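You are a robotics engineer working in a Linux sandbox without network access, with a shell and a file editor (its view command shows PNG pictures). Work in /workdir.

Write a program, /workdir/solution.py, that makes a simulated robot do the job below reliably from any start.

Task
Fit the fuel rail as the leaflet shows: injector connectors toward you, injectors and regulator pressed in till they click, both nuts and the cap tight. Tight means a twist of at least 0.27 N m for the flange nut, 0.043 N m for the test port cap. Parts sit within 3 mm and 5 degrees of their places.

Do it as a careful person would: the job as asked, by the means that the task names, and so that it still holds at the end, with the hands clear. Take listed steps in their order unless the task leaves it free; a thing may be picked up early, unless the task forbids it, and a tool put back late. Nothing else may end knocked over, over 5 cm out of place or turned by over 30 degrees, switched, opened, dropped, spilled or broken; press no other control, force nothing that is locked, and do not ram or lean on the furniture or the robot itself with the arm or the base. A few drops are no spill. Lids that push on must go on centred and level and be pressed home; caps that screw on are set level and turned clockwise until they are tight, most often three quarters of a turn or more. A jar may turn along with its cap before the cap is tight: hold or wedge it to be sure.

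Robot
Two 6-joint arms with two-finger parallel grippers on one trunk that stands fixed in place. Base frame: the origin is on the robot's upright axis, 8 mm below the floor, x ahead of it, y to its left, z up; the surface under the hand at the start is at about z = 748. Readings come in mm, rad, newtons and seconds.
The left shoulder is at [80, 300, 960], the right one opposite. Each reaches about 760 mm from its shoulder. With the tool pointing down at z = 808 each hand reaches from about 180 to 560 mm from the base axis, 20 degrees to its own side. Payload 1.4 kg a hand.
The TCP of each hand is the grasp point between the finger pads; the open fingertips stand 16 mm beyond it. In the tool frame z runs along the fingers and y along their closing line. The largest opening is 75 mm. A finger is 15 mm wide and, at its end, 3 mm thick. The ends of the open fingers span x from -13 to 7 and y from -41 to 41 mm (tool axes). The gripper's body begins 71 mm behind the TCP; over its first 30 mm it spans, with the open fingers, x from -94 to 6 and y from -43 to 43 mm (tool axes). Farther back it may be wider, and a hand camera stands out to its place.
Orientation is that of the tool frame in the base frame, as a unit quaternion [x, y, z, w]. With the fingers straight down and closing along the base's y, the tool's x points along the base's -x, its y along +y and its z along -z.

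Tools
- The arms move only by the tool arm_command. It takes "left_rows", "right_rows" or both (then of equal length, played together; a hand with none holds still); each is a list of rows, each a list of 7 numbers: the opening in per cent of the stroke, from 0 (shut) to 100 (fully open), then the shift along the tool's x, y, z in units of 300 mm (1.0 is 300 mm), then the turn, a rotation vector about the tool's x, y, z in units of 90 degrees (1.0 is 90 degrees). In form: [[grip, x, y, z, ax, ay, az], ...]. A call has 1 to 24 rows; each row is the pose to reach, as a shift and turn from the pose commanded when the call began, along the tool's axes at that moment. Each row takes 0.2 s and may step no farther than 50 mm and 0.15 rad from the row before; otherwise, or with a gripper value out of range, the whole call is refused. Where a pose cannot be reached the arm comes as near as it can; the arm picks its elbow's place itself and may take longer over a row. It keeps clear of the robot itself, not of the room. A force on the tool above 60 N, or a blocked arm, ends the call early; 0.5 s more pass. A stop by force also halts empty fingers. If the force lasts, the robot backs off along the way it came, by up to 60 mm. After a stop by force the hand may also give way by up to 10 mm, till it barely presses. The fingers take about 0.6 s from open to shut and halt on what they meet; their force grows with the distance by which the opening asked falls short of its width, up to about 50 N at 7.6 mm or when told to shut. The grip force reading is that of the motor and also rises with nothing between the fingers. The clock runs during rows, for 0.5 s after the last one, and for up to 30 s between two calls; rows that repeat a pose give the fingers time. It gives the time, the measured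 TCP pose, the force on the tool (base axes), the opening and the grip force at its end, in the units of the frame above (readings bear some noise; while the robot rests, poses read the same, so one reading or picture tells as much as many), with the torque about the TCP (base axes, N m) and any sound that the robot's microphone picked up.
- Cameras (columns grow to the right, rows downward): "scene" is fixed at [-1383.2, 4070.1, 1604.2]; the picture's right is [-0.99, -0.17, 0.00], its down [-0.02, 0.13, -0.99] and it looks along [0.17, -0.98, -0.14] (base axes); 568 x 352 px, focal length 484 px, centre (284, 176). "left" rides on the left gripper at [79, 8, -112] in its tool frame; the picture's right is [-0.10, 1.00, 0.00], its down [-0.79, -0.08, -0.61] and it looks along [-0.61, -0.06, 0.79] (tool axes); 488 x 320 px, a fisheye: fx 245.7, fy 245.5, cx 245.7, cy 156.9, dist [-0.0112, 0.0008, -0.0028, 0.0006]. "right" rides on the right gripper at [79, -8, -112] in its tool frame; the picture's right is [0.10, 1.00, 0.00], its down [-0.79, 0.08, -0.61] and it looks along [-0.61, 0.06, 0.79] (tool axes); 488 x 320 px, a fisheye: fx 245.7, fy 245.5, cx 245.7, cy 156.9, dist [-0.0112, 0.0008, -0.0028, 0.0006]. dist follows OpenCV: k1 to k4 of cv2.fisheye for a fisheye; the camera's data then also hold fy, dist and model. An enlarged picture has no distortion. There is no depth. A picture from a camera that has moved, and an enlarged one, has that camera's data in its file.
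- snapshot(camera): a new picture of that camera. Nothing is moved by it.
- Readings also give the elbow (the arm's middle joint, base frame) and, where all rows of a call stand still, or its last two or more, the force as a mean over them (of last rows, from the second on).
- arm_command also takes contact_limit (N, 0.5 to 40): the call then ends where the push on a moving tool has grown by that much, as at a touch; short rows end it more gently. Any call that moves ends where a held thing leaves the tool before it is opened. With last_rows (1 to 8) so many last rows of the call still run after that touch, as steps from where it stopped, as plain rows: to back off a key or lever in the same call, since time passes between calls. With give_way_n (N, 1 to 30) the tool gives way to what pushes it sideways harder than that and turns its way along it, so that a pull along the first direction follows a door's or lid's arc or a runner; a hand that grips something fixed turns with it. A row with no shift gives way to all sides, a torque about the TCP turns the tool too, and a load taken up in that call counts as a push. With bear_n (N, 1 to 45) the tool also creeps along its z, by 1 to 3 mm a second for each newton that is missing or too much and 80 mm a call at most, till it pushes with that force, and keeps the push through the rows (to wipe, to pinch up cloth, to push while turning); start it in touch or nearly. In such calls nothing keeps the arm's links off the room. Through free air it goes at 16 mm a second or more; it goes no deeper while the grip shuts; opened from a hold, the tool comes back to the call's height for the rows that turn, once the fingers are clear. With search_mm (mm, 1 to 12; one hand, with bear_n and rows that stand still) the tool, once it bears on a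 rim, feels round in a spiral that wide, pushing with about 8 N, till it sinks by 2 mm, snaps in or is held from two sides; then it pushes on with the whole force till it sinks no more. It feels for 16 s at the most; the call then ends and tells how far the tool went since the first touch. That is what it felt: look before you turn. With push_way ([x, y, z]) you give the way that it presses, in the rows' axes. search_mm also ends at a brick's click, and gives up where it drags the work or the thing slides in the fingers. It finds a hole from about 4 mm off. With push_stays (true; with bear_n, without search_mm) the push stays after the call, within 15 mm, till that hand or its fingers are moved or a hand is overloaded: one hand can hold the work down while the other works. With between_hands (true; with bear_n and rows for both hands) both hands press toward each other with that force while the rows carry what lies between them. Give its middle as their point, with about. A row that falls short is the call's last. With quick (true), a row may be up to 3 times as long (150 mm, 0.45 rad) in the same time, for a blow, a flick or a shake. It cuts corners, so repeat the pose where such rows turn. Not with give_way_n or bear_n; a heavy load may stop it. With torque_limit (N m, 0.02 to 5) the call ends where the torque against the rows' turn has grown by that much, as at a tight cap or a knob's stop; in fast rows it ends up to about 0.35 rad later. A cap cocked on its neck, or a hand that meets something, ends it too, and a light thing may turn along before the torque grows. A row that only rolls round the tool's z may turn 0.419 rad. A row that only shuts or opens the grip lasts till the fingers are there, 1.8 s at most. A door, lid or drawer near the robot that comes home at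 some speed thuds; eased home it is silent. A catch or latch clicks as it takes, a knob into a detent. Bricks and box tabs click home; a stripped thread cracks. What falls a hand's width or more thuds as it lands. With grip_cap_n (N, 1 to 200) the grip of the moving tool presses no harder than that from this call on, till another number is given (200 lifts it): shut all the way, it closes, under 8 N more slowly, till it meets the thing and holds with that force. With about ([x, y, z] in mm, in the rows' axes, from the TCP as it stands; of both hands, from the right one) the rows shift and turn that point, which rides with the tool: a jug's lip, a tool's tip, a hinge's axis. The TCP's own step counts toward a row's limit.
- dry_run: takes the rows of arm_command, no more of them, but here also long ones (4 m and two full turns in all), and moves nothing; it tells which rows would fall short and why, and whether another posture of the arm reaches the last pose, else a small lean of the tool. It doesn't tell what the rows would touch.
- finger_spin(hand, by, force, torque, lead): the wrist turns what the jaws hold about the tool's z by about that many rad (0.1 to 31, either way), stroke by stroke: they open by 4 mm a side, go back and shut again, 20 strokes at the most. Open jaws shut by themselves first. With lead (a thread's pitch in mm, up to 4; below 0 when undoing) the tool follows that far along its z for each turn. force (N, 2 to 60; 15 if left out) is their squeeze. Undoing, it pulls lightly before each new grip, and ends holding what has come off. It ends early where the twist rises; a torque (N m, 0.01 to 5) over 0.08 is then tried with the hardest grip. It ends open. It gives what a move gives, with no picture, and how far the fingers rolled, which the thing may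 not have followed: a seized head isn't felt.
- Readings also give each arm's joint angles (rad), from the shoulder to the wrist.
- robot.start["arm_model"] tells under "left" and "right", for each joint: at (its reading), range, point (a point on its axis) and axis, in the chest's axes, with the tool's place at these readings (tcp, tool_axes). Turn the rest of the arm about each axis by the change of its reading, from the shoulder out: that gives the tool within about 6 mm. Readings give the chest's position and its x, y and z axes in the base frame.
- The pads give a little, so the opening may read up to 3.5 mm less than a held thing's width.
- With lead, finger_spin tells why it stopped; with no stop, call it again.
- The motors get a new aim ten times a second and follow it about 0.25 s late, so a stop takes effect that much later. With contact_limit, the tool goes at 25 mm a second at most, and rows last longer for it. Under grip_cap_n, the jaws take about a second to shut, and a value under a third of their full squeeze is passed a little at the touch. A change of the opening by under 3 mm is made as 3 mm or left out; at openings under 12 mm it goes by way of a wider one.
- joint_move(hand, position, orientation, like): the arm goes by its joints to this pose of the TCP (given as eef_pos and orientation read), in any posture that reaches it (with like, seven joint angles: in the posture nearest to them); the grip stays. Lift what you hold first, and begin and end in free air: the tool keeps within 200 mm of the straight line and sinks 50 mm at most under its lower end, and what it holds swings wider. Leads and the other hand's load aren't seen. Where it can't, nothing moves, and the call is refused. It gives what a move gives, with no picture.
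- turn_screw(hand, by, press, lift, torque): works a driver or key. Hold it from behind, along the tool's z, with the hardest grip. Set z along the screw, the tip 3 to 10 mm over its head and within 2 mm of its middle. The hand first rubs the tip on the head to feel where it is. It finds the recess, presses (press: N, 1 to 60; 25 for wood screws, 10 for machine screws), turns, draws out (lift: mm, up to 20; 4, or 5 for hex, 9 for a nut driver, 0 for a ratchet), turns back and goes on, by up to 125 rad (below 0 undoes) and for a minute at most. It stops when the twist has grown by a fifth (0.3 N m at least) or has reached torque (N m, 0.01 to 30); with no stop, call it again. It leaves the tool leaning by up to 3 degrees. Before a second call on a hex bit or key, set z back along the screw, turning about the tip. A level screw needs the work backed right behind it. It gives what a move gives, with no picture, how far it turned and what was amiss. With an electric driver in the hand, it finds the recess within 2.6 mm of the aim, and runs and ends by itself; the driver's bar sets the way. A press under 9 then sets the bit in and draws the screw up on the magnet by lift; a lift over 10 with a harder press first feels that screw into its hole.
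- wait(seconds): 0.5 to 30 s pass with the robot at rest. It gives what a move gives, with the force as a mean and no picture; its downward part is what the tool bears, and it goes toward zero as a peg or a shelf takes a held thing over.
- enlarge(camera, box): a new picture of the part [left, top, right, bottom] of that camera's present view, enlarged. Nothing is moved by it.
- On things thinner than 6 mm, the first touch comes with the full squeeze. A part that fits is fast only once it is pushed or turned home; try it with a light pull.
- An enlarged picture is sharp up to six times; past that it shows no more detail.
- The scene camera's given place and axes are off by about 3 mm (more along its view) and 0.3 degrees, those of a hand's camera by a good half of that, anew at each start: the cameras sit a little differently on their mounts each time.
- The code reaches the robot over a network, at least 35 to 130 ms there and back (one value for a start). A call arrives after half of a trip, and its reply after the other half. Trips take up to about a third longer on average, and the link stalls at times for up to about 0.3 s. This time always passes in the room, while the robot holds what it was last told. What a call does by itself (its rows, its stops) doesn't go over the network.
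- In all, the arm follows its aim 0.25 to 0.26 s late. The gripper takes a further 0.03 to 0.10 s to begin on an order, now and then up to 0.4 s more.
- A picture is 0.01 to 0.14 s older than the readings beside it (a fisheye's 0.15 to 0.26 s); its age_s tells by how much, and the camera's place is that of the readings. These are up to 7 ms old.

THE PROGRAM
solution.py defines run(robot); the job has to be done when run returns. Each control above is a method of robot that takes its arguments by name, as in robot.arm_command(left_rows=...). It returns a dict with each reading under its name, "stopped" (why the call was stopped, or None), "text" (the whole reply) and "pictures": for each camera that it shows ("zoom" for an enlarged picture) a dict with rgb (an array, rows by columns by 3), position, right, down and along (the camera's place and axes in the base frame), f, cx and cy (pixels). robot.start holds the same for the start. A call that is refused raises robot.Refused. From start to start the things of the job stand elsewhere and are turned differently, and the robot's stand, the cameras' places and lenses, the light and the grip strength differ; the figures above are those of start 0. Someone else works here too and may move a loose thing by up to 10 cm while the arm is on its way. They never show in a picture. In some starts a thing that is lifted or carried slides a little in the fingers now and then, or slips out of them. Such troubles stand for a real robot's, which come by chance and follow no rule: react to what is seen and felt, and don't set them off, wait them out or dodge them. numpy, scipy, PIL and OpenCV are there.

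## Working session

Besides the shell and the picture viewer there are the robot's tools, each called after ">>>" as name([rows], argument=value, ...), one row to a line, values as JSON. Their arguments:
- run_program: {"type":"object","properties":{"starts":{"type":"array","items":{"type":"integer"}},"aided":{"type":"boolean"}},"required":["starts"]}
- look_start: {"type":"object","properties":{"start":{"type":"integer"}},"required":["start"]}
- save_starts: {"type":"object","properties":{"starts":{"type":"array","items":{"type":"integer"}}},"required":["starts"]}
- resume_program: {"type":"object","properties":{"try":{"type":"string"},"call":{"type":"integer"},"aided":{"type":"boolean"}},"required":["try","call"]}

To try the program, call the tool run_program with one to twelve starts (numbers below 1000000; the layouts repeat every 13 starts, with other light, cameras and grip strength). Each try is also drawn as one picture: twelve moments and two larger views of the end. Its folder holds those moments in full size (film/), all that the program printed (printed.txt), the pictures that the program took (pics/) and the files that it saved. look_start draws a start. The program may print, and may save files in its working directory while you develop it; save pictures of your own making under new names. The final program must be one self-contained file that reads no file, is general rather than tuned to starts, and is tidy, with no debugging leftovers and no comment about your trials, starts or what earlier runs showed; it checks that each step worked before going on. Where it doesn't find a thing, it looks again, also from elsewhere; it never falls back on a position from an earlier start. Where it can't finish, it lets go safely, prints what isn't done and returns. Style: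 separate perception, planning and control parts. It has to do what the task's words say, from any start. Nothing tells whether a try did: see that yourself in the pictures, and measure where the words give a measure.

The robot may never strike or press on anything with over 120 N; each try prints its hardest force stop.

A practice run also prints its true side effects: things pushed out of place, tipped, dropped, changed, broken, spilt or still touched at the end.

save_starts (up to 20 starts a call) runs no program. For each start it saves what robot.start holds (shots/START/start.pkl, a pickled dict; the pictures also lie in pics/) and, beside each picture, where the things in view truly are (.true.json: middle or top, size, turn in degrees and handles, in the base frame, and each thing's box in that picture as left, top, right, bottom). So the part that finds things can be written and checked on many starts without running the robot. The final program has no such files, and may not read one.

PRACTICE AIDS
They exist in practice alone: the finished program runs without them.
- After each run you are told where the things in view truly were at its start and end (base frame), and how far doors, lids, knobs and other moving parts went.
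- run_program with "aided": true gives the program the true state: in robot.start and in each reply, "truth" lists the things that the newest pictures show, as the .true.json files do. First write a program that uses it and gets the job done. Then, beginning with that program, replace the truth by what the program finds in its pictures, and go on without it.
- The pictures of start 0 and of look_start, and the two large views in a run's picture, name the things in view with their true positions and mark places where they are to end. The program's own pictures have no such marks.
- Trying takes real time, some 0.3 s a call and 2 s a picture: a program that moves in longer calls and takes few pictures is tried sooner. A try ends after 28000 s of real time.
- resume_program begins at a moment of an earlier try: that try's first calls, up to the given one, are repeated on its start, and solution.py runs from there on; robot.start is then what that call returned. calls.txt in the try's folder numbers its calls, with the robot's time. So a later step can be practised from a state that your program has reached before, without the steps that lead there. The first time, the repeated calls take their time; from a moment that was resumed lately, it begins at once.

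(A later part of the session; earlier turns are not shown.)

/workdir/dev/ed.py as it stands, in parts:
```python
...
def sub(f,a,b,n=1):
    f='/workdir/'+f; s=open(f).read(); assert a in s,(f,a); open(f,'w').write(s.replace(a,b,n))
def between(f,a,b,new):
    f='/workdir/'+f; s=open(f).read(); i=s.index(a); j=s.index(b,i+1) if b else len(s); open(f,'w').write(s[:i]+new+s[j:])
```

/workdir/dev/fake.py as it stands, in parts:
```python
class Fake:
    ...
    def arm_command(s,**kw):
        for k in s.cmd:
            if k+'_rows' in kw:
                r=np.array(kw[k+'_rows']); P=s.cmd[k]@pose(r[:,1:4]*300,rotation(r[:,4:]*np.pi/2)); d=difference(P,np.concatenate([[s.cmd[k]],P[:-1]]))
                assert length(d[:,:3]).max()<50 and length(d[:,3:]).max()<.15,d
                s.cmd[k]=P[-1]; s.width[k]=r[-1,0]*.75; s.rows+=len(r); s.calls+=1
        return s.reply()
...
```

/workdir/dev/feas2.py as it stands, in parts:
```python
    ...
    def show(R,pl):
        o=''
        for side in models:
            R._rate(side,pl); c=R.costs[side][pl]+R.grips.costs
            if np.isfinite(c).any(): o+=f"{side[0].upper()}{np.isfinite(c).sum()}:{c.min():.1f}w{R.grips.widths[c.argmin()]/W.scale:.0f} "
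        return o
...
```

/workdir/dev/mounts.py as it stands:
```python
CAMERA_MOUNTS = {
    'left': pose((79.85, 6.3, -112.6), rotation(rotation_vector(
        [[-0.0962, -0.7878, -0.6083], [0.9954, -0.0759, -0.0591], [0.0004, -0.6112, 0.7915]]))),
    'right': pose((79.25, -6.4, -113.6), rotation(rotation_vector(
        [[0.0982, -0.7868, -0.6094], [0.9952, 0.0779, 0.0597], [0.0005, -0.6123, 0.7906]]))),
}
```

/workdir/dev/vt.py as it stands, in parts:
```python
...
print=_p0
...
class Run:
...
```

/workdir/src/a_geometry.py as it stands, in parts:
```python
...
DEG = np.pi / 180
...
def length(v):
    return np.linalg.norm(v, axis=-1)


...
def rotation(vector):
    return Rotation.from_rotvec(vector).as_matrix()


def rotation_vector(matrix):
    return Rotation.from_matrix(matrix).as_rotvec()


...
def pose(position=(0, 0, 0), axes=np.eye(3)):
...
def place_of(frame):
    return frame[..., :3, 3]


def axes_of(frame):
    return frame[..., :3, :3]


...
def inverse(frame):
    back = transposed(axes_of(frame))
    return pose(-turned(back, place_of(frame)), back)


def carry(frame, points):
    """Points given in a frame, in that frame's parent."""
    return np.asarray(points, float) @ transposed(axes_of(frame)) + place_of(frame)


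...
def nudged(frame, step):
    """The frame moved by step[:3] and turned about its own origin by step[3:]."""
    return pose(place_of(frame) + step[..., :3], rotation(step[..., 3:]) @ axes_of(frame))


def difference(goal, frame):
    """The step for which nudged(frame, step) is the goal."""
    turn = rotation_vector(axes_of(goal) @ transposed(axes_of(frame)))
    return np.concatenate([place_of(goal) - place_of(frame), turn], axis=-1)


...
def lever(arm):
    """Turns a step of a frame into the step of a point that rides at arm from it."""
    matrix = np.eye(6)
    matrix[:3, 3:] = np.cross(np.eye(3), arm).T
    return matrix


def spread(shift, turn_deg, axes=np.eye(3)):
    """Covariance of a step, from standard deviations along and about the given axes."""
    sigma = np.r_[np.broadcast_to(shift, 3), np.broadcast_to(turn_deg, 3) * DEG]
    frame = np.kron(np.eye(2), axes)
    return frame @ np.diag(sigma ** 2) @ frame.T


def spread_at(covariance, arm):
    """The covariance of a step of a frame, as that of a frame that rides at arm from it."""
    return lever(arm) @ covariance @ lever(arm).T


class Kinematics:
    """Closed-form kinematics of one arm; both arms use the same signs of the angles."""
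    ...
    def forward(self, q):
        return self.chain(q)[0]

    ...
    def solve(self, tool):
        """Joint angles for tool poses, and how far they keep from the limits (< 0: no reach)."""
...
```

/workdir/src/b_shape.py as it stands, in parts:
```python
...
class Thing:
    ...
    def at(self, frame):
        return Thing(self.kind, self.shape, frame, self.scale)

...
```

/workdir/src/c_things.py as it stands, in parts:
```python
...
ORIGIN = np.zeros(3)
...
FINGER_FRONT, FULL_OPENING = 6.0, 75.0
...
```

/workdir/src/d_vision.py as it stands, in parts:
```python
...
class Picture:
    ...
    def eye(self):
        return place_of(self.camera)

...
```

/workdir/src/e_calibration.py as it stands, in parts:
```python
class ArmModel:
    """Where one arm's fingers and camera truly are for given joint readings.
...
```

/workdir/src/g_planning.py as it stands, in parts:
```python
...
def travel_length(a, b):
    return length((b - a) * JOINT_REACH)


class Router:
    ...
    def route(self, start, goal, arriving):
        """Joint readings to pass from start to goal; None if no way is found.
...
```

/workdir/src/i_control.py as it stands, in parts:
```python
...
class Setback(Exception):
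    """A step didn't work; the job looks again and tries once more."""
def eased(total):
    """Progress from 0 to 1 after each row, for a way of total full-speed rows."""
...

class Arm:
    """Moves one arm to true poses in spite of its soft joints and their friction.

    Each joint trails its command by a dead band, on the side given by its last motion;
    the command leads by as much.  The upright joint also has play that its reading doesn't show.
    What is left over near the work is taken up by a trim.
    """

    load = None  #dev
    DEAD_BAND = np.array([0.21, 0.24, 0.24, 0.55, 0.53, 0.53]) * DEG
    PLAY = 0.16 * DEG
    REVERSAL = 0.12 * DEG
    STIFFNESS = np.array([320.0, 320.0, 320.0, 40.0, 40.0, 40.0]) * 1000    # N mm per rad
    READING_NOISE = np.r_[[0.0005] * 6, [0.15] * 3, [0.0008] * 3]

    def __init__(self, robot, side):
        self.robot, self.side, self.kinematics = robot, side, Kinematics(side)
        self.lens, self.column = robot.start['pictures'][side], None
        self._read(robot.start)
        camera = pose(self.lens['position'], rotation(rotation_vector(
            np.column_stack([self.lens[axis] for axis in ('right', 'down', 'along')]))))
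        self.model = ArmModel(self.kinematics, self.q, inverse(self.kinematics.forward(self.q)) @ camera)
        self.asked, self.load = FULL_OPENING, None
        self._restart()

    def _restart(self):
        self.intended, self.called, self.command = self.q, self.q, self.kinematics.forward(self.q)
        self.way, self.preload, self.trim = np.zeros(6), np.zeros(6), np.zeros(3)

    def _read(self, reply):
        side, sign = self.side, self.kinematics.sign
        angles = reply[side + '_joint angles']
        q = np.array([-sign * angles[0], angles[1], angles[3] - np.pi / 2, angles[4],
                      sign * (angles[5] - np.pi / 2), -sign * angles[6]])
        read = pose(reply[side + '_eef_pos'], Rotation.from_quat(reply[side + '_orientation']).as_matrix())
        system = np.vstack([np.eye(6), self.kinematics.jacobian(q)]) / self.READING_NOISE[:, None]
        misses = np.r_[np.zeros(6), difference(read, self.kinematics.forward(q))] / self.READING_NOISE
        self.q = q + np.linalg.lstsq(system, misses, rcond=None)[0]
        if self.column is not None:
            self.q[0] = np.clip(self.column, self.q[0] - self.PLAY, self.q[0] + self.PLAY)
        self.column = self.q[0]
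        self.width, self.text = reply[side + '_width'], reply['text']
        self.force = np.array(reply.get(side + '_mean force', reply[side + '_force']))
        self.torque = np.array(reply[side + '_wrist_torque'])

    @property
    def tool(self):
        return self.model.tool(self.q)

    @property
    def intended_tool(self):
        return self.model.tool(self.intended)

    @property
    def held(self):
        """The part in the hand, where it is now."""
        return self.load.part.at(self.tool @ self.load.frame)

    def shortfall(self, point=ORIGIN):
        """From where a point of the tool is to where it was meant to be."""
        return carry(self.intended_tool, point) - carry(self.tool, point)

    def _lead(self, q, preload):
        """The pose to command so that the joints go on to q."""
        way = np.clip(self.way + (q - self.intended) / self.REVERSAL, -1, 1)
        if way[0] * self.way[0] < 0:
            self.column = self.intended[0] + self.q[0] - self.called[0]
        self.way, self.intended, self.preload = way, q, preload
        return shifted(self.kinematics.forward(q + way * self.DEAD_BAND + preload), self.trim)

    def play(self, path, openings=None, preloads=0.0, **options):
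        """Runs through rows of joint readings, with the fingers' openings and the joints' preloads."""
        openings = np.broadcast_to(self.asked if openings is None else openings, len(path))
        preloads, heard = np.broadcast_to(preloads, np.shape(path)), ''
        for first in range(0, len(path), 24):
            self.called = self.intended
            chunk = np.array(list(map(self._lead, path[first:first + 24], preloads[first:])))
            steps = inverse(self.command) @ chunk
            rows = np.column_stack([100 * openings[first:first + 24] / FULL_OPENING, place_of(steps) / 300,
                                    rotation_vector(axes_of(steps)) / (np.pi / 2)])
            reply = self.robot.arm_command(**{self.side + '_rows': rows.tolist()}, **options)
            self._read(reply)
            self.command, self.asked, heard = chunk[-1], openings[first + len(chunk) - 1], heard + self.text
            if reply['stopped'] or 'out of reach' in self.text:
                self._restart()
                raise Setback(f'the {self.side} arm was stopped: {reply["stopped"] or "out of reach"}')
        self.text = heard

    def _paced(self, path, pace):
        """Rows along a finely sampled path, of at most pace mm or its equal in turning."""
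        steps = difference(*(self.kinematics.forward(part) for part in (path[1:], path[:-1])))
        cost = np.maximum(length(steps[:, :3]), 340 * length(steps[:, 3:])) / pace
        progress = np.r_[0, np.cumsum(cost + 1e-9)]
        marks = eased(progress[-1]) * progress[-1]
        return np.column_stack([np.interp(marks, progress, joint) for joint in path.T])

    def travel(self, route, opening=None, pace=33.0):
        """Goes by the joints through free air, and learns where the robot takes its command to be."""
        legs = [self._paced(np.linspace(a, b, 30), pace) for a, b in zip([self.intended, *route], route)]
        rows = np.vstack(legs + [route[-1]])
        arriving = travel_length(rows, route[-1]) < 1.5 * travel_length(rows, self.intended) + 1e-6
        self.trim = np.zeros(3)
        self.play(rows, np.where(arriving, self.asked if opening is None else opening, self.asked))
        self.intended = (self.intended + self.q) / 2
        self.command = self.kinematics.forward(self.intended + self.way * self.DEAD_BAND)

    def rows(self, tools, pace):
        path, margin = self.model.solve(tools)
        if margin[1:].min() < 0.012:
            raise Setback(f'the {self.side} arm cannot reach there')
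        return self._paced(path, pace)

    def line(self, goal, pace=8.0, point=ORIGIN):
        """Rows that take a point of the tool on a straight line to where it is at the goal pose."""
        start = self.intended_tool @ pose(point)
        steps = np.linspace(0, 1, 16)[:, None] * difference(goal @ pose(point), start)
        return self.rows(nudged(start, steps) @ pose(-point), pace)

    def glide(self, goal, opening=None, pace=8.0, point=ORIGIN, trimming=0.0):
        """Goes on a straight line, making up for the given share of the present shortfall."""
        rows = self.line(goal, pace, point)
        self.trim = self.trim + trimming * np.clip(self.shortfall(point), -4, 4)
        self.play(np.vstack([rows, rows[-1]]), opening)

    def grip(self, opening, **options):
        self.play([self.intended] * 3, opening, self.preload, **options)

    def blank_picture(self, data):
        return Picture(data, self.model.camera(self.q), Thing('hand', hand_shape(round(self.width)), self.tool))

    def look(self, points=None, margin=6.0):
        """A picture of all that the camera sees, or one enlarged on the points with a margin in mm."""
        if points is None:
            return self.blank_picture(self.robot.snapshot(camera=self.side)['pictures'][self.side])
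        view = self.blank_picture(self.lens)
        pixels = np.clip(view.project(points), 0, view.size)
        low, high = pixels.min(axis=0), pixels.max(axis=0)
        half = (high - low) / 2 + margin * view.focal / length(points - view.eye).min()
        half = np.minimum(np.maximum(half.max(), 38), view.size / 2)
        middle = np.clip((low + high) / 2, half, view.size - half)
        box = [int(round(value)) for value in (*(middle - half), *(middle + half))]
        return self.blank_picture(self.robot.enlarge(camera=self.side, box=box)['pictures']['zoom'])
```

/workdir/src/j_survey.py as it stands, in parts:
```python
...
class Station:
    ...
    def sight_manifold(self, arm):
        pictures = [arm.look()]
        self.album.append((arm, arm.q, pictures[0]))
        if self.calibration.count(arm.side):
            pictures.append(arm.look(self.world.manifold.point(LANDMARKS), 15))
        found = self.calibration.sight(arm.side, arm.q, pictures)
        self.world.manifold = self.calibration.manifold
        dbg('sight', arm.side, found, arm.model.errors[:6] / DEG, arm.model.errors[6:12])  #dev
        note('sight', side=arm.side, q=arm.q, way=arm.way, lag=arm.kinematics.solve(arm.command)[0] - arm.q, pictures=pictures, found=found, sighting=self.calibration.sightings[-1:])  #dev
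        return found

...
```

```bash
cd /workdir && sed -n '/^class Thing/,$p' src/b_shape.py && sed -n '/^class ArmModel/,/^class Calibration/p' src/e_calibration.py && sed -n '/^def measure/,$p' src/f_search.py && grep -n "^def \|^class " src/d_vision.py src/f_search.py && cat dev/ms.py dev/ed.py
```

```text
class Thing:
    """A shape at a pose, with the job's common size factor."""

    def __init__(self, kind, shape, frame, scale=1.0):
        self.kind, self.shape, self.frame, self.scale = kind, shape, frame, scale

    def at(self, frame):
        return Thing(self.kind, self.shape, frame, self.scale)

    @property
    def place(self):
        return place_of(self.frame)

    @property
    def middle(self):
        return self.point(self.shape.middle)

    @property
    def size(self):
        return self.shape.size * self.scale

    def point(self, local):
        return carry(self.frame, np.asarray(local, float) * self.scale)

    def local(self, points):
        return carry(inverse(self.frame), points) / self.scale

    def first_hit(self, eye, rays):
        return self.shape.first_hit(self.local(eye), rays @ axes_of(self.frame)) * self.scale

    def balls(self):
        balls = self.shape.balls * self.scale
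        return np.column_stack([carry(self.frame, balls[:, :3]), balls[:, 3]])

    def distance(self, points, horizon=60.0):
        return self.shape.distance(self.local(points), horizon / self.scale) * self.scale
class ArmModel:
    """Where one arm's fingers and camera truly are for given joint readings.

    Its errors are six joint offsets, a shift of the base and a small step of the tool.
    The readings are about right in position at the posture in which the arm starts.
    What is left over at the place of work is a local shift, found from close pictures.
    """
    local = ORIGIN  #dev

    PRIOR = np.r_[[1.6 * DEG] * 6, [6.0] * 3, [2.0] * 3, [0.2 * DEG] * 3]
    JOINT_NOISE = np.array([0.05, 0.06, 0.06, 0.07, 0.09, 0.09]) * DEG

    def __init__(self, kinematics, start, mount):
        self.kinematics, self.start, self.mount, self.local = kinematics, start, mount, ORIGIN
        self.set_errors(np.zeros(len(self.PRIOR)))

    def set_errors(self, errors):
        self.errors, self.offsets = errors, errors[:6]
        read, true = (place_of(self.kinematics.forward(self.start + offsets)) for offsets in (0, self.offsets))
        self.shift = errors[6:9] + read - true
        self.flange = nudged(np.eye(4), errors[9:])

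    def tool(self, q):
        return shifted(self.kinematics.forward(q + self.offsets), self.shift + self.local) @ self.flange

    def camera(self, q):
        return self.tool(q) @ self.mount

    def solve(self, tool):
        """The joint readings at true tool poses, and their margin to the arm's limits."""
        q, margin = self.kinematics.solve(shifted(tool @ inverse(self.flange), -self.shift - self.local))
        q = q - self.offsets
        limits = self.kinematics.LIMITS
        room = np.minimum(q - limits[:, 0], limits[:, 1] - q).min(axis=-1)
        return q, np.minimum(margin, room)

    def doubt(self, q, point):
        """Covariance of the pose of a thing at point, seen from the hand, due to the joints' play."""
        jacobian = self.kinematics.jacobian(q + self.offsets)
        at_tool = jacobian @ np.diag(self.JOINT_NOISE ** 2) @ jacobian.T + spread(0.3, 0.03)
        return spread_at(at_tool, point - place_of(self.tool(q)))


def fit_mount(model, q, views):
    """Corrects where the camera sits on the hand, from (picture, opening) pairs of the fingers."""
    seen = model.tool(q)
    for picture, _ in views:
        picture.hand, picture.camera = None, model.camera(q)
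    for step, count, stride in ((0.55, 13, 3), (0.3, 10, 1), (0.2, 8, 1), (0.08, 5, 1)):
        ticks = step * np.arange(-count, count + 1)
        shifts = np.stack(np.meshgrid(ticks, ticks, ticks), axis=-1).reshape(-1, 3)
        traces = [EdgeTrace(picture, Thing('fingers', finger_edges(opening), seen), (), 6 * stride)
                  for picture, opening in views]
        scores = sum(trace.shift_scores(shifts, stride) for trace in traces) / sum(len(t.rows) for t in traces)
        seen = shifted(seen, shifts[scores.argmax()])
    dbg('mount', scores.max())  #dev
    if scores.max() > 0.55:
        model.mount = inverse(seen) @ model.camera(q)
    return scores.max() > 0.55


def find_manifold(picture):
    """Searches the whole table for the manifold; None if it isn't in the picture."""
    places, starts = level_grid((380, -350), (700, 220), 7, 740), []
    for scale in (0.88, 0.99):
        for yaw in np.arange(-24, 25, 4) * DEG:
            guess = make('manifold', pose(axes=rot(2, yaw)), scale)
            scores = sweep(guess, [picture], places, 6, tile=200, samples=120)
            starts += [(scores[i], guess.at(shifted(guess.frame, places[i])))
                       for i in summits(places, scores, 25, 2)]
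    starts.sort(key=lambda start: -start[0])
    fits = [fit_edges(start, [picture], spread(20, 4), blurs=(4, 3, 2, 1.5, 1, 0.7)) for _, start in starts[:8]]
    best = max(fits, key=lambda fit: fit.match * min(1, fit.count / 400))
    return best if best.match > 0.5 and best.count > 400 else None


class Calibration:
def measure(thing, picture, focus, doubt, others, trust=0.1):
    """Fits a thing to a close picture.

    doubt is the covariance of its pose at the point focus; trust is what the picture counts
    against it, given that the errors of neighbouring edges go together.
    """
    per_mm = picture.focal[0] / length(focus - picture.eye)
    others = [other for other in others if in_the_way(other, picture.eye, focus, 45)]
    span = 2.5 * np.sqrt(np.diag(doubt)[:3].max())
    doubt = spread_at(doubt, thing.place - focus)
    blurs = np.maximum(per_mm * np.array([1.0, 0.7, 0.45, 0.3, 0.2, 0.15]), 1)
    fits = [fit_edges(start, [picture], doubt * np.sqrt(trust), others, blurs[:4], thing.frame)
            for start in [thing] + slide_onto_edges(thing, picture, span, others, keep=3)]
    fits = [fit_edges(fit.thing, [picture], doubt * trust, others, blurs[3:], thing.frame) for fit in fits]
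    return max(fits, key=lambda fit: fit.match * min(1, fit.count / 40))
src/d_vision.py:7:def edge_directions(image):
src/d_vision.py:18:def spread_edges(field, blur):
src/d_vision.py:23:def edge_pattern(run):
src/d_vision.py:29:class Picture:
src/d_vision.py:137:class EdgeTrace:
src/d_vision.py:189:class Fit:
src/d_vision.py:196:def fit_edges(thing, pictures, doubt, others=(), blurs=(4, 2, 1, 1), expected=None, slack=0.001):
src/d_vision.py:230:def slide_onto_edges(thing, picture, span, others=(), keep=1):
src/d_vision.py:247:def sweep(thing, pictures, places, blur, tile=110.0, samples=60):
src/d_vision.py:277:def summits(places, scores, apart, count):
src/d_vision.py:286:def level_grid(low, high, step, z):
src/f_search.py:4:class PlanView:
src/f_search.py:43:def in_the_way(thing, eye, target, radius=60.0):
src/f_search.py:48:def best_views(pictures, points, others, count):
src/f_search.py:57:def upright_doubt(shift, yaw_deg):
src/f_search.py:62:def load_of(block):
src/f_search.py:70:def find_standing(kind, pictures, manifold, others):
src/f_search.py:105:def seen_share(pictures, places, others, evidence):
src/f_search.py:118:def tint_share(pictures, places, others, colour):
src/f_search.py:123:def green_spots(pictures, table, others, count):
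src/f_search.py:139:def round_spots(pictures, places, radius, colour, others, count):
src/f_search.py:156:def attitudes(tilts_deg, turns, rolls=1):
src/f_search.py:163:def settle(starts, pictures, others, merit=lambda fit: fit.match):
src/f_search.py:179:def green_pixels(picture, spot, others):
src/f_search.py:189:def pose_injector(spot, pictures, scale, others):
src/f_search.py:232:def pose_round(kind, spot, pictures, scale, others):
src/f_search.py:245:def measure(thing, picture, focus, doubt, others, trust=0.1):
"""ms.py RUN cols scale [from to] : overlays of measure notes"""
exec(open('/workdir/dev/vt.py').read())
R=Run(sys.argv[1]); lo,hi=(int(sys.argv[4]),int(sys.argv[5])) if len(sys.argv)>5 else (0,10**9)
sel=[int(x) for x in sys.argv[4].split(',')] if len(sys.argv)==5 else None
ims=[];lab=[];sc=float(sys.argv[3])
for e in R.log:
    c=e['call']
    if e['name'] in('snapshot','enlarge') and lo<=c<=hi and (sel is None or c in sel):
        im=cv2.resize(R.rgb(c),None,fx=sc,fy=sc,interpolation=cv2.INTER_AREA)
        im=(255*(im/255.)**float(os.environ.get('G',.7))).astype(np.uint8); L=str(c)
        for n in R.tagged('measure'):
            if n['picture'].call==c and not os.environ.get('RAW'):
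                L+=' %s %.2f'%(n['fit'].kind[:4],n['match'])
                for u,v in EdgeTrace(n['picture'],n['fit'],n['others'],7/sc).pixels: cv2.circle(im,(int(((u+.5)*sc-.5)*16),int(((v+.5)*sc-.5)*16)),12,(255,0,0) if n['fit'].kind!='manifold' else (0,80,255),-1,cv2.LINE_AA,4)
        ims.append(im); lab.append(L)
sheet(ims,int(sys.argv[2]),1,lab,flip=True)
import re
def sub(f,a,b,n=1):
    f='/workdir/'+f; s=open(f).read(); assert a in s,(f,a); open(f,'w').write(s.replace(a,b,n))
def between(f,a,b,new):
    f='/workdir/'+f; s=open(f).read(); i=s.index(a); j=s.index(b,i+1) if b else len(s); open(f,'w').write(s[:i]+new+s[j:])
```

```bash
cd /workdir && sed -n '/^class EdgeTrace/,$p' src/d_vision.py | head -190; cat dev/vt.py
```

```text
class EdgeTrace:
    """The visible edge samples of a thing in one picture, and the picture's edges across them."""

    CONTRAST = 0.035

    def __init__(self, picture, thing, others, pitch):
        """pitch: the wanted distance between samples, in pixels."""
        points, tangents, probes, valid = thing.shape.edge_points(thing.local(picture.eye))
        points, tangents = thing.point(points), tangents @ axes_of(thing.frame).T
        pixels = picture.project(points)
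        along = (picture.project(points + 0.01 * tangents) - pixels) * 100
        run = np.cumsum(np.minimum(length(along) * thing.shape.edges[:, 9] * thing.scale / pitch, 1))
        rows = np.flatnonzero(valid & (np.diff(np.floor(run), prepend=0) > 0) & picture.inside(pixels))
        rows = rows[picture.sees(thing.point(probes[rows]), (thing, *others))]
        self.picture, self.rows = picture, rows
        self.points, self.pixels, self.along = points[rows], pixels[rows], unit(along[rows])
        self.normals = self.along[:, ::-1] * [1, -1]
        pull = np.stack([dot(picture.project(self.points + 0.01 * axis) - self.pixels, self.normals)
                         for axis in (X, Y, Z)], axis=-1) * 100
        self.jacobian = np.hstack([pull, np.cross(self.points - thing.place, pull)])

    def strengths(self, reach, stride=1):
        """Edge strength from 0 to 1 at offsets -reach to reach (in strides) across each sample."""
        if not len(self.rows):
            return np.zeros((0, 2 * reach + 1))
        across = np.arange(-reach - 1, reach + 2)[:, None, None] * self.normals[:, None, None]
        aside = np.array([-1.5, 0, 1.5])[:, None] * self.along[:, None, None]
        grid = self.pixels[:, None, None] + stride * (across + aside)
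        colours = self.picture.sample(self.picture.smooth(0.7 * stride), grid)
        middle = colours.mean(axis=2)
        slope = length(middle[:, 2:] - middle[:, :-2]) / 2
        skew = length(colours[:, 1:-1, 2] - colours[:, 1:-1, 0]) / 3
        slope = slope * slope ** 2 / (slope ** 2 + 2 * skew ** 2 + 1e-9)
        return slope / (slope + self.CONTRAST) * self.picture.inside(grid[:, 1:-1, 1])

    def shift_scores(self, shifts, stride):
        """The summed edge strength under the samples for each of some small shifts of the thing."""
        index = np.rint(shifts @ self.jacobian[:, :3].T / stride).astype(int)
        reach = np.abs(index).max(initial=0)
        return self.strengths(reach, stride)[np.arange(len(self.rows)), index + reach].sum(axis=1)

    def peaks(self, reach, stride=1, keep=4):
        """Offsets in pixels and strengths of the strongest edges across each sample."""
        strength = self.strengths(reach + 1, stride)
        before, middle, after = strength[:, :-2], strength[:, 1:-1], strength[:, 2:]
        top = np.where((middle >= before) & (middle > after), middle, 0)
        fraction = 0.5 * (after - before) / np.maximum(2 * middle - before - after, 1e-9)
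        best = np.argsort(-top, axis=1)[:, :keep]
        offsets = best - reach + np.clip(np.take_along_axis(fraction, best, 1), -0.5, 0.5)
        return offsets * stride, np.take_along_axis(top, best, 1)


class Fit:
    """The outcome of matching a thing's edges to pictures."""

    def __init__(self, thing, information, match, count):
        self.thing, self.information, self.match, self.count = thing, information, match, count


def fit_edges(thing, pictures, doubt, others=(), blurs=(4, 2, 1, 1), expected=None, slack=0.001):
    """Moves a thing until its edges lie on those of the pictures.

    doubt is the covariance of its pose about expected (by default where it starts);
    blurs are the match tolerances in pixels, from coarse to fine;
    slack is by how much each picture's own place may be off.
    """
    expected = thing.frame if expected is None else expected
    stiffness = np.eye(6 + 3 * len(pictures)) / slack ** 2
    stiffness[:6, :6] = np.linalg.inv(doubt)
    shifts = np.zeros((len(pictures), 3))
    for blur in blurs:
        stride = max(1, int(round(blur / 2.5)))
        traces = [EdgeTrace(picture, thing.at(shifted(thing.frame, shift)), others, 3 + blur / 2)
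                  for picture, shift in zip(pictures, shifts)]
        jacobian = np.vstack([np.hstack([trace.jacobian, np.kron(slot, trace.jacobian[:, :3])])
                              for trace, slot in zip(traces, np.eye(len(traces)))])
        if len(jacobian) < 8:
            return Fit(thing, np.zeros((6, 6)), 0.0, 0)
        found = [trace.peaks(int(np.ceil(3 * blur / stride)), stride) for trace in traces]
        offsets, strengths = (np.vstack(part) for part in zip(*found))
        strayed, step = np.r_[difference(thing.frame, expected), shifts.ravel()], np.zeros(len(stiffness))
        for sigma in blur * np.array([1.2, 1, 1, 0.8, 0.8, 0.7]):
            misses = offsets - (jacobian @ step)[:, None]
            votes = strengths ** 2 * np.exp(-0.5 * (misses / sigma) ** 2)
            votes /= votes.sum(axis=1, keepdims=True) + 0.08
            weight = votes.sum(axis=1) / (2 * sigma) ** 2
            pull = (votes * offsets).sum(axis=1) / (2 * sigma) ** 2
            information = jacobian.T @ (jacobian * weight[:, None])
            step = np.linalg.solve(information + stiffness, jacobian.T @ pull - stiffness @ strayed)
        thing, shifts = thing.at(nudged(thing.frame, step[:6])), shifts + step[6:].reshape(-1, 3)
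    return Fit(thing, information[:6, :6], float(votes.sum(axis=1).mean()), len(jacobian))


def slide_onto_edges(thing, picture, span, others=(), keep=1):
    """The thing shifted square to the line of sight, by up to span, to where its edges match best."""
    sight = unit(thing.place - picture.eye)
    plane = np.stack([square_to(sight), np.cross(sight, square_to(sight))])
    per_mm = picture.focal[0] / length(thing.place - picture.eye)
    stride = max(1, int(np.ceil(span * per_mm / 24)))
    trace = EdgeTrace(picture, thing, others, 3 + 2 * stride)
    if len(trace.rows) < 8:
        return [thing]
    steps = int(np.ceil(span * per_mm / stride))
    grid = np.stack(np.meshgrid(*[np.arange(-steps, steps + 1)] * 2), axis=-1) * stride / per_mm @ plane
    score = trace.shift_scores(grid.reshape(-1, 3), stride).reshape(grid.shape[:2]).astype(np.float32)
    tops = np.argwhere(score >= cv2.dilate(score, np.ones((3, 3))))
    tops = tops[np.argsort(-score[tuple(tops.T)])[:keep]]
    return [thing.at(shifted(thing.frame, grid[row, column])) for row, column in tops]


def sweep(thing, pictures, places, blur, tile=110.0, samples=60):
    """How well the thing's edges match the pictures when it is shifted to each of many places.

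    blur is the match tolerance in mm.  The score is near 0 for a chance match and at most 1.
    """
    total, weight = np.zeros(len(places)), np.zeros(len(places))
    cells, members = np.unique(np.floor(places[:, :2] / tile), axis=0, return_inverse=True)
    for cell in range(len(cells)):
        rows = np.flatnonzero(members.ravel() == cell)
        sample = thing.at(pose(places[rows].mean(axis=0), axes_of(thing.frame)))
        for picture in pictures:
            if not picture.inside(picture.project(sample.middle), -0.3 * picture.size.min()):
                continue
            points, tangents, probes, valid = thing.shape.edge_points(sample.local(picture.eye))
            chosen = np.flatnonzero(valid)[::max(1, len(points) // (3 * samples))]
            sight = sample.point(probes[chosen]) - picture.eye
            chosen = chosen[sample.first_hit(picture.eye, unit(sight)) > length(sight) - 0.8]
            points, tangents = sample.point(points[chosen]), tangents[chosen] @ axes_of(sample.frame).T
            run = picture.project(points + 0.1 * tangents) - picture.project(points)
            shares = length(run) / length(run).sum()
            pattern = edge_pattern(run) * shares[:, None]
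            per_mm = picture.focal[0] / length(sample.middle - picture.eye)
            field = picture.edge_field(float(np.clip(np.round(blur * per_mm), 1, 12)))
            pixels = picture.project(points + (places[rows] - sample.place)[:, None])
            shown = picture.shows(pixels)
            total[rows] += np.einsum('npk,pk,np->n', picture.sample(field, pixels), pattern, shown)
            weight[rows] += shown @ shares
    return total / (weight + 0.3)


def summits(places, scores, apart, count):
    """Indices of the best places that lie some way apart."""
    chosen, scores = [], scores.copy()
    while len(chosen) < count and scores.max(initial=0) > 0:
        chosen.append(int(scores.argmax()))
        scores[length(places - places[chosen[-1]]) < apart] = 0
    return chosen


def level_grid(low, high, step, z):
    x, y = np.meshgrid(*[np.arange(a, b + 1e-6, step) for a, b in zip(low, high)])
    return np.column_stack([x.ravel(), y.ravel(), np.full(x.size, float(z))])
import pickle,glob,sys,os,time
for f in sorted(glob.glob('/workdir/src/[a-z]_*.py')): exec(compile(open(f).read(),f,'exec'))
exec(open('/workdir/dev/mounts.py').read())
np.set_printoptions(precision=2,suppress=True,linewidth=170)
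def loadlog(n): return pickle.load(open(glob.glob(f'/workdir/runs/{n}*/log.pkl')[0],'rb'))
def sheet(ims,cols,sc=1,labels=None,name='a',flip=False):
    out=[]
    for k,im in enumerate(ims):
        im=im[...,::-1] if im.ndim==3 else np.dstack([im]*3)
        if flip: im=im[::-1,::-1]
        im=cv2.resize(np.ascontiguousarray(im),None,fx=sc,fy=sc,interpolation=cv2.INTER_AREA if sc<1 else cv2.INTER_CUBIC)
        if labels is not None: cv2.putText(im,str(labels[k]),(3,14),0,.5,(0,255,255),1)
        out.append(im)
    H=max(i.shape[0] for i in out); W=max(i.shape[1] for i in out); rows=-(-len(out)//cols); M=np.zeros((rows*H,cols*W,3),np.uint8)
    for k,i in enumerate(out): M[k//cols*H:k//cols*H+i.shape[0],k%cols*W:k%cols*W+i.shape[1]]=i
    cv2.imwrite(f'/workdir/pics/{name}.png',M)
def readcam(d): return pose(d['position'],Rotation.from_matrix(np.stack([d['right'],d['down'],d['along']],1)).as_matrix())
def readtool(st,side): return pose(st[side+'_eef_pos'],Rotation.from_quat(st[side+'_orientation']).as_matrix())
def overlay(pic,things,others=(),sc=1.5,pitch=5,handmask=False):
    im=cv2.resize(pic.rgb,None,fx=sc,fy=sc,interpolation=cv2.INTER_CUBIC)
    for t in things:
        tr=EdgeTrace(pic,t,[o for o in (*things,*others) if o is not t],pitch)
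        for u,v in tr.pixels: cv2.circle(im,(int(((u+.5)*sc-.5)*16),int(((v+.5)*sc-.5)*16)),12,(255,0,0),-1,cv2.LINE_AA,4)
    if handmask:
        g=np.stack(np.meshgrid(np.arange(im.shape[1]),np.arange(im.shape[0])),-1).reshape(-1,2)
        m=np.isfinite(pic.hand.first_hit(pic.eye,pic.rays((g+.5)/sc-.5))).reshape(im.shape[:2]).astype(np.uint8)
        im[m!=cv2.erode(m,np.ones((2,2)))]=(0,255,0)
    return im

def run(robot): pass
_p0=print
exec(open('/workdir/dev/wrap.py').read())
print=_p0
def dbg(*a): print(*a)
def checkpoint(*a): pass
class Run:
    def __init__(s,n):
        s.dir=glob.glob(f'/workdir/runs/{n}'+('' if n.endswith('/') else '*'))[0]; s.log,N=pickle.load(open(s.dir+'/log.pkl','rb')); s.notes=[loads(b) for b in N]; s.by={e['call']:e for e in s.log}
    def rgb(s,call):
        F=sorted(glob.glob(s.dir+'/pics/*.png'),key=lambda f:int(os.path.basename(f).split('_')[0])); C=[e['call'] for e in s.log if e['name'] in('snapshot','enlarge')]
        return cv2.imread(F[C.index(call)-len(C)])[...,::-1].copy()
    def fill(s,p):
        if getattr(p,'call',None) is not None: p.rgb=s.rgb(p.call)
        return p
    def tagged(s,tag): return [n for n in s.notes if n['tag']==tag]
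    def state(s,c=None):
        C=sorted(int(re.findall(r'state_(\d+)',f)[0]) for f in glob.glob(s.dir+'/state_*'))
        return loads(open(f'{s.dir}/state_{C[-1] if c is None else c}.pkl','rb').read())
    def truth(s,upto=10**9):
        T=[]
        for e in s.log:
            if e['call']>upto: break
            for t in e['reply'].get('truth') or []:
                T=[u for u in T if not(u['name']==t['name'] and length(np.subtract(u['centre'],t['centre']))<8)]+[t]
        return T
def survey(n):
    R=Run(('020' if n<2 else '021')+f'_start{n}/'); S=R.state()
    P=[R.fill(p) for p in S.pictures()]
    return R,S,P
def crop(p,c,half=45,out=120):
    u=p.project(np.array(c,float)); h=half*p.focal[0]/length(c-p.eye)
    A=np.array([[out/2/h,0,out/2-u[0]*out/2/h],[0,out/2/h,out/2-u[1]*out/2/h]])
    return cv2.warpAffine(p.rgb,A,(out,out),flags=cv2.INTER_CUBIC)
NAMES={'injector seal':'seal','fuel rail':'rail','rail spacer':'spacer','green injector':'injector','flange nut':'nut','pressure regulator':'regulator','test port cap':'cap','injector block':'seal block','rail parts block':'parts block','leaflet':'leaflet','nut driver stand':'driver'}
def allpics(R,S,upto=10**9):
    out=[]; last={}
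    for e in R.log:
        if 'left_joint angles' in e['reply']: last=e['reply']
        if e['name']=='snapshot' and e['call']<=upto:
            arm=S.arms[e['kw']['camera']]; arm.column=None; arm._read(last); d=dict(e['reply']['pictures'][arm.side]); d['rgb']=R.rgb(e['call']); out.append(arm.blank_picture(d))
    return out
```

```bash
cd /workdir && cat > /tmp/e.py <<'EOF'
exec(open('/workdir/dev/ed.py').read())
between('src/i_control.py','class Arm:','    def blank_picture','''class Arm:
    """Moves one arm to true poses in spite of its soft joints and their friction.

    Each joint trails its command by a dead band, on the side given by its last motion;
    the command leads by as much.  The upright joint also has play that its reading doesn't show.
    Rows count from the robot's last command, which isn't told: a Kalman filter keeps track of it.
    """

    load = None  #dev
    DEAD_BAND = np.array([0.055, 0.205, 0.07, 0.40, 0.51, 0.53]) * DEG
    PLAY = np.array([0.16, 0, 0, 0, 0, 0]) * DEG
    REVERSALS = np.array([[0.1], [0.35]]) * DEG    # travel after which a joint is led, and surely trails
    STIFFNESS = np.array([320.0, 320.0, 320.0, 40.0, 40.0, 40.0]) * 1000    # N mm per rad
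    READING_NOISE = np.r_[[0.0005] * 6, [0.15] * 3, [0.0008] * 3]

    def __init__(self, robot, side):
        self.robot, self.side, self.kinematics = robot, side, Kinematics(side)
        self.lens, self.column = robot.start['pictures'][side], None
        self._read(robot.start)
        camera = pose(self.lens['position'], rotation(rotation_vector(
            np.column_stack([self.lens[axis] for axis in ('right', 'down', 'along')]))))
        self.model = ArmModel(self.kinematics, self.q, inverse(self.kinematics.forward(self.q)) @ camera)
        self.asked, self.load = FULL_OPENING, None
        self._lose_command()

    def _lose_command(self):
        self.command, self.command_doubt = self.kinematics.forward(self.reading), spread(4, 1)
        self.relax()

    def relax(self):
        """Lets the next rows begin from where the arm is, with no push."""
        self.intended, self.called, self.ways = self.q, self.q, np.zeros((2, 6))

    def _read(self, reply):
        side, sign = self.side, self.kinematics.sign
        angles = reply[side + '_joint angles']
        q = np.array([-sign * angles[0], angles[1], angles[3] - np.pi / 2, angles[4],
                      sign * (angles[5] - np.pi / 2), -sign * angles[6]])
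        read = pose(reply[side + '_eef_pos'], Rotation.from_quat(reply[side + '_orientation']).as_matrix())
        system = np.vstack([np.eye(6), self.kinematics.jacobian(q)]) / self.READING_NOISE[:, None]
        misses = np.r_[np.zeros(6), difference(read, self.kinematics.forward(q))] / self.READING_NOISE
        self.reading = q + np.linalg.lstsq(system, misses, rcond=None)[0]
        self.q = np.clip(self.reading if self.column is None else self.column,
                         self.reading - self.PLAY, self.reading + self.PLAY)
        self.column = self.q[0]
        self.width, self.text = reply[side + '_width'], reply['text']
        self.force = np.array(reply.get(side + '_mean force', reply[side + '_force']))
        self.torque = np.array(reply[side + '_wrist_torque'])

    @property
    def tool(self):
        return self.model.tool(self.q)

    @property
    def intended_tool(self):
        return self.model.tool(self.intended)

    @property
    def held(self):
        """The part in the hand, where it is now."""
        return self.load.part.at(self.tool @ self.load.frame)

    def shortfall(self, point=ORIGIN):
        """From where a point of the tool is to where it was meant to be."""
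        return carry(self.intended_tool, point) - carry(self.tool, point)

    def preload(self, q, wrench, point):
        """By how much the joints must be led for a point of the tool to push (N) and twist (N mm) so."""
        jacobian = lever(axes_of(self.model.tool(q)) @ point) @ self.kinematics.jacobian(q + self.model.offsets)
        return wrench @ jacobian / self.STIFFNESS

    def _lead(self, q, preload):
        """The pose to command so that the joints go on to q."""
        ways = np.clip(self.ways + (q - self.intended) / self.REVERSALS, -1, 1)
        if ways[0, 0] * self.ways[0, 0] < 0:
            self.column = self.intended[0] + self.q[0] - self.called[0]
        self.ways, self.intended = ways, q
        return self.kinematics.forward(q + ways[0] * (self.DEAD_BAND + self.PLAY) + preload)

    def _send(self, commands, openings, options):
        steps = inverse(self.command) @ commands
        rows = np.column_stack([100 * openings / FULL_OPENING, place_of(steps) / 300,
                                rotation_vector(axes_of(steps)) / (np.pi / 2)])
        reply = self.robot.arm_command(**{self.side + '_rows': rows.round(7).tolist()}, **options)
        self._read(reply)
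        moved = place_of(commands[-1]) - place_of(self.command)
        self.command, self.asked = commands[-1], openings[-1]
        self.command_doubt = spread_at(self.command_doubt, moved) + spread(0.1, 0.03)
        if reply['stopped'] or 'out of reach' in self.text:
            self._lose_command()
            raise Setback(f'the {self.side} arm was stopped: {reply["stopped"] or "out of reach"}')

    def _track_command(self):
        """Corrects the believed command by where the free arm has come to rest."""
        to_joints = np.linalg.inv(self.kinematics.jacobian(self.reading))
        noise = (to_joints @ spread(0.46, 0.134) @ to_joints.T
                 + np.diag((0.06 * DEG) ** 2 + (self.DEAD_BAND * (1 - np.abs(self.ways[1]))) ** 2))
        gain = self.command_doubt @ to_joints.T @ np.linalg.inv(to_joints @ self.command_doubt @ to_joints.T + noise)
        self.command = nudged(self.command, gain @ (self.reading - self.intended - self.ways[0] * self.PLAY))
        self.command_doubt = self.command_doubt - gain @ to_joints @ self.command_doubt

    def play(self, path, openings=None, preloads=0.0, free=True, **options):
        """Runs through rows of joint readings, with the fingers' openings and the joints' preloads.

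        free tells that the hand ends without touching anything.
        """
        openings = np.broadcast_to(self.asked if openings is None else openings, len(path))
        preloads, heard = np.broadcast_to(preloads, np.shape(path)), ''
        for rows in np.array_split(np.arange(len(path)), -(-len(path) // 24)):
            self.called = self.intended
            self._send(np.array([self._lead(path[row], preloads[row]) for row in rows]), openings[rows], options)
            heard += self.text
        self.text = heard
        if free:
            self._track_command()

    def _paced(self, path, pace):
        """Rows along a finely sampled path, of at most pace mm or its equal in turning."""
        steps = difference(*(self.kinematics.forward(part) for part in (path[1:], path[:-1])))
        cost = np.maximum(length(steps[:, :3]), 340 * length(steps[:, 3:])) / pace
        progress = np.r_[0, np.cumsum(cost + 1e-9)]
        marks = eased(progress[-1]) * progress[-1]
        return np.column_stack([np.interp(marks, progress, joint) for joint in path.T])

    def travel(self, route, opening=None, pace=33.0):
        """Goes by the joints through free air; the fingers take the opening halfway."""
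        self.relax()
        legs = [self._paced(np.linspace(a, b, 30), pace) for a, b in zip([self.intended, *route], route)]
        rows = np.vstack(legs + [route[-1]])
        arriving = travel_length(rows, route[-1]) < 1.5 * travel_length(rows, self.intended) + 1e-6
        self.play(rows, np.where(arriving, self.asked if opening is None else opening, self.asked))

    def rows(self, tools, pace):
        path, margin = self.model.solve(tools)
        if margin[1:].min() < min(0.012, margin[0]):
            raise Setback(f'the {self.side} arm cannot reach there')
        return self._paced(path, pace)

    def line(self, goal, pace=8.0, point=ORIGIN):
        """Rows that take a point of the tool on a straight line to where it is at the goal pose."""
        start = self.intended_tool @ pose(point)
        steps = np.linspace(0, 1, 16)[:, None] * difference(goal @ pose(point), start)
        return self.rows(nudged(start, steps) @ pose(-point), pace)

    def glide(self, goal, opening=None, pace=8.0, point=ORIGIN, free=True):
        self.relax()
        rows = self.line(goal, pace, point)
        self.play(np.vstack([rows, rows[-1]]), opening, free=free)

    def press(self, goal, force, point):
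        """Goes toward the goal pose and then builds up a push by a point of the tool."""
        rows = self.line(goal, 3, point)
        shares = np.r_[np.zeros(len(rows)), np.linspace(0, 1, int(length(force) / 5) + 2)[1:], 1, 1]
        rows = np.vstack([rows] + [rows[-1]] * (len(shares) - len(rows)))
        self.play(rows, None, shares[:, None] * self.preload(rows[-1], np.r_[force, ORIGIN], point), free=False)

    def grip(self, opening, **options):
        self._send(np.array([self.command] * 3), np.full(3, float(opening)), options)

''')
sub('src/j_survey.py',"way=arm.way, lag=arm.kinematics.solve(arm.command)[0] - arm.q, ","")
EOF
python3 /tmp/e.py; cat src/b_shape.py | sed -n '/def distance/,/^class/p' | head -40; ls runs | tail -8; python3 - <<'EOF'
exec(open('/workdir/dev/vt.py').read())
R=Run('027')
for e in R.log:
    if e['name']=='arm_command' and 'grip_cap_n' in e['kw']: print(R.by[e['call']+1]['reply']['text']); break
EOF
```

```text
    def distance(self, points, horizon):
        """Signed distance from points to the bulk; horizon stands for all that is farther."""
        nearest = np.full(len(points), float(horizon))
        rows = np.flatnonzero((np.abs(points - self.middle) < self.size / 2 + horizon).all(axis=1))
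        if not len(rows):
            return nearest
        points, gaps = points[rows], nearest[rows]
        near = ((self.bounds[0] < points.max(axis=0) + horizon)
                & (self.bounds[1] > points.min(axis=0) - horizon)).all(axis=1)
        for box in self.boxes[near[:len(self.boxes)]]:
            x, y, z = (np.abs((points - box[:3]) @ box[6:].reshape(3, 3)) - box[3:6]).T
            outside = np.sqrt(np.maximum(x, 0) ** 2 + np.maximum(y, 0) ** 2 + np.maximum(z, 0) ** 2)
            gaps = np.minimum(gaps, outside + np.minimum(np.maximum(np.maximum(x, y), z), 0))
        for rod in self.rods[near[len(self.boxes):]]:
            offset = points - rod[:3]
            along = offset @ rod[3:6]
            out = np.sqrt(np.maximum(np.einsum('ij,ij->i', offset, offset) - along ** 2, 0)) - rod[6]
            end = np.abs(along) - rod[7]
            outside = np.sqrt(np.maximum(out, 0) ** 2 + np.maximum(end, 0) ** 2)
            gaps = np.minimum(gaps, outside + np.minimum(np.maximum(out, end), 0))
        nearest[rows] = gaps
        return nearest


class Thing:
    def distance(self, points, horizon=60.0):
        return self.shape.distance(self.local(points), horizon / self.scale) * self.scale
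025_start21
025_start22
025_start23
025_start24
026_start22
027_start22
028_start22
029_start22
t: 383.8
left_eef_pos: [334.9, 389.9, 776.6]
left_orientation: [0.153, 0.987, 0.001, -0.044]
left_force: [-2.7, -1.0, 1.3]
left_mean force: [-2.73, -0.81, 1.78]
left_wrist_torque: [-0.02, -0.05, 0.02]
left_width: 16.3
left_grip_force: 6.0
left_joint angles: [-0.22, 0.56, 0.0, 1.997, 0.667, 1.604, -0.527]
left_elbow: [216.9, 335.0, 1184.2]
right_eef_pos: [305.3, -418.2, 1039.9]
right_orientation: [0.224, 0.969, -0.023, 0.101]
right_force: [-1.3, 1.0, -2.5]
right_mean force: [-1.52, 1.13, -1.92]
right_wrist_torque: [-0.04, -0.01, 0.04]
right_width: 75.0
right_grip_force: 0.1
right_joint angles: [-0.45, 0.002, 0.0, 1.569, 1.363, 1.569, 0.003]
right_elbow: [79.1, -309.0, 1224.1]
left joints allow a turn about the tool's z of: [1.571, -2.793]
chest position: [0.2, -0.1, 960.1]
chest axes: [[1.0, 0.0, 0.0], [0.0, 1.0, 0.0], [0.0, 0.0, 1.0]]
```

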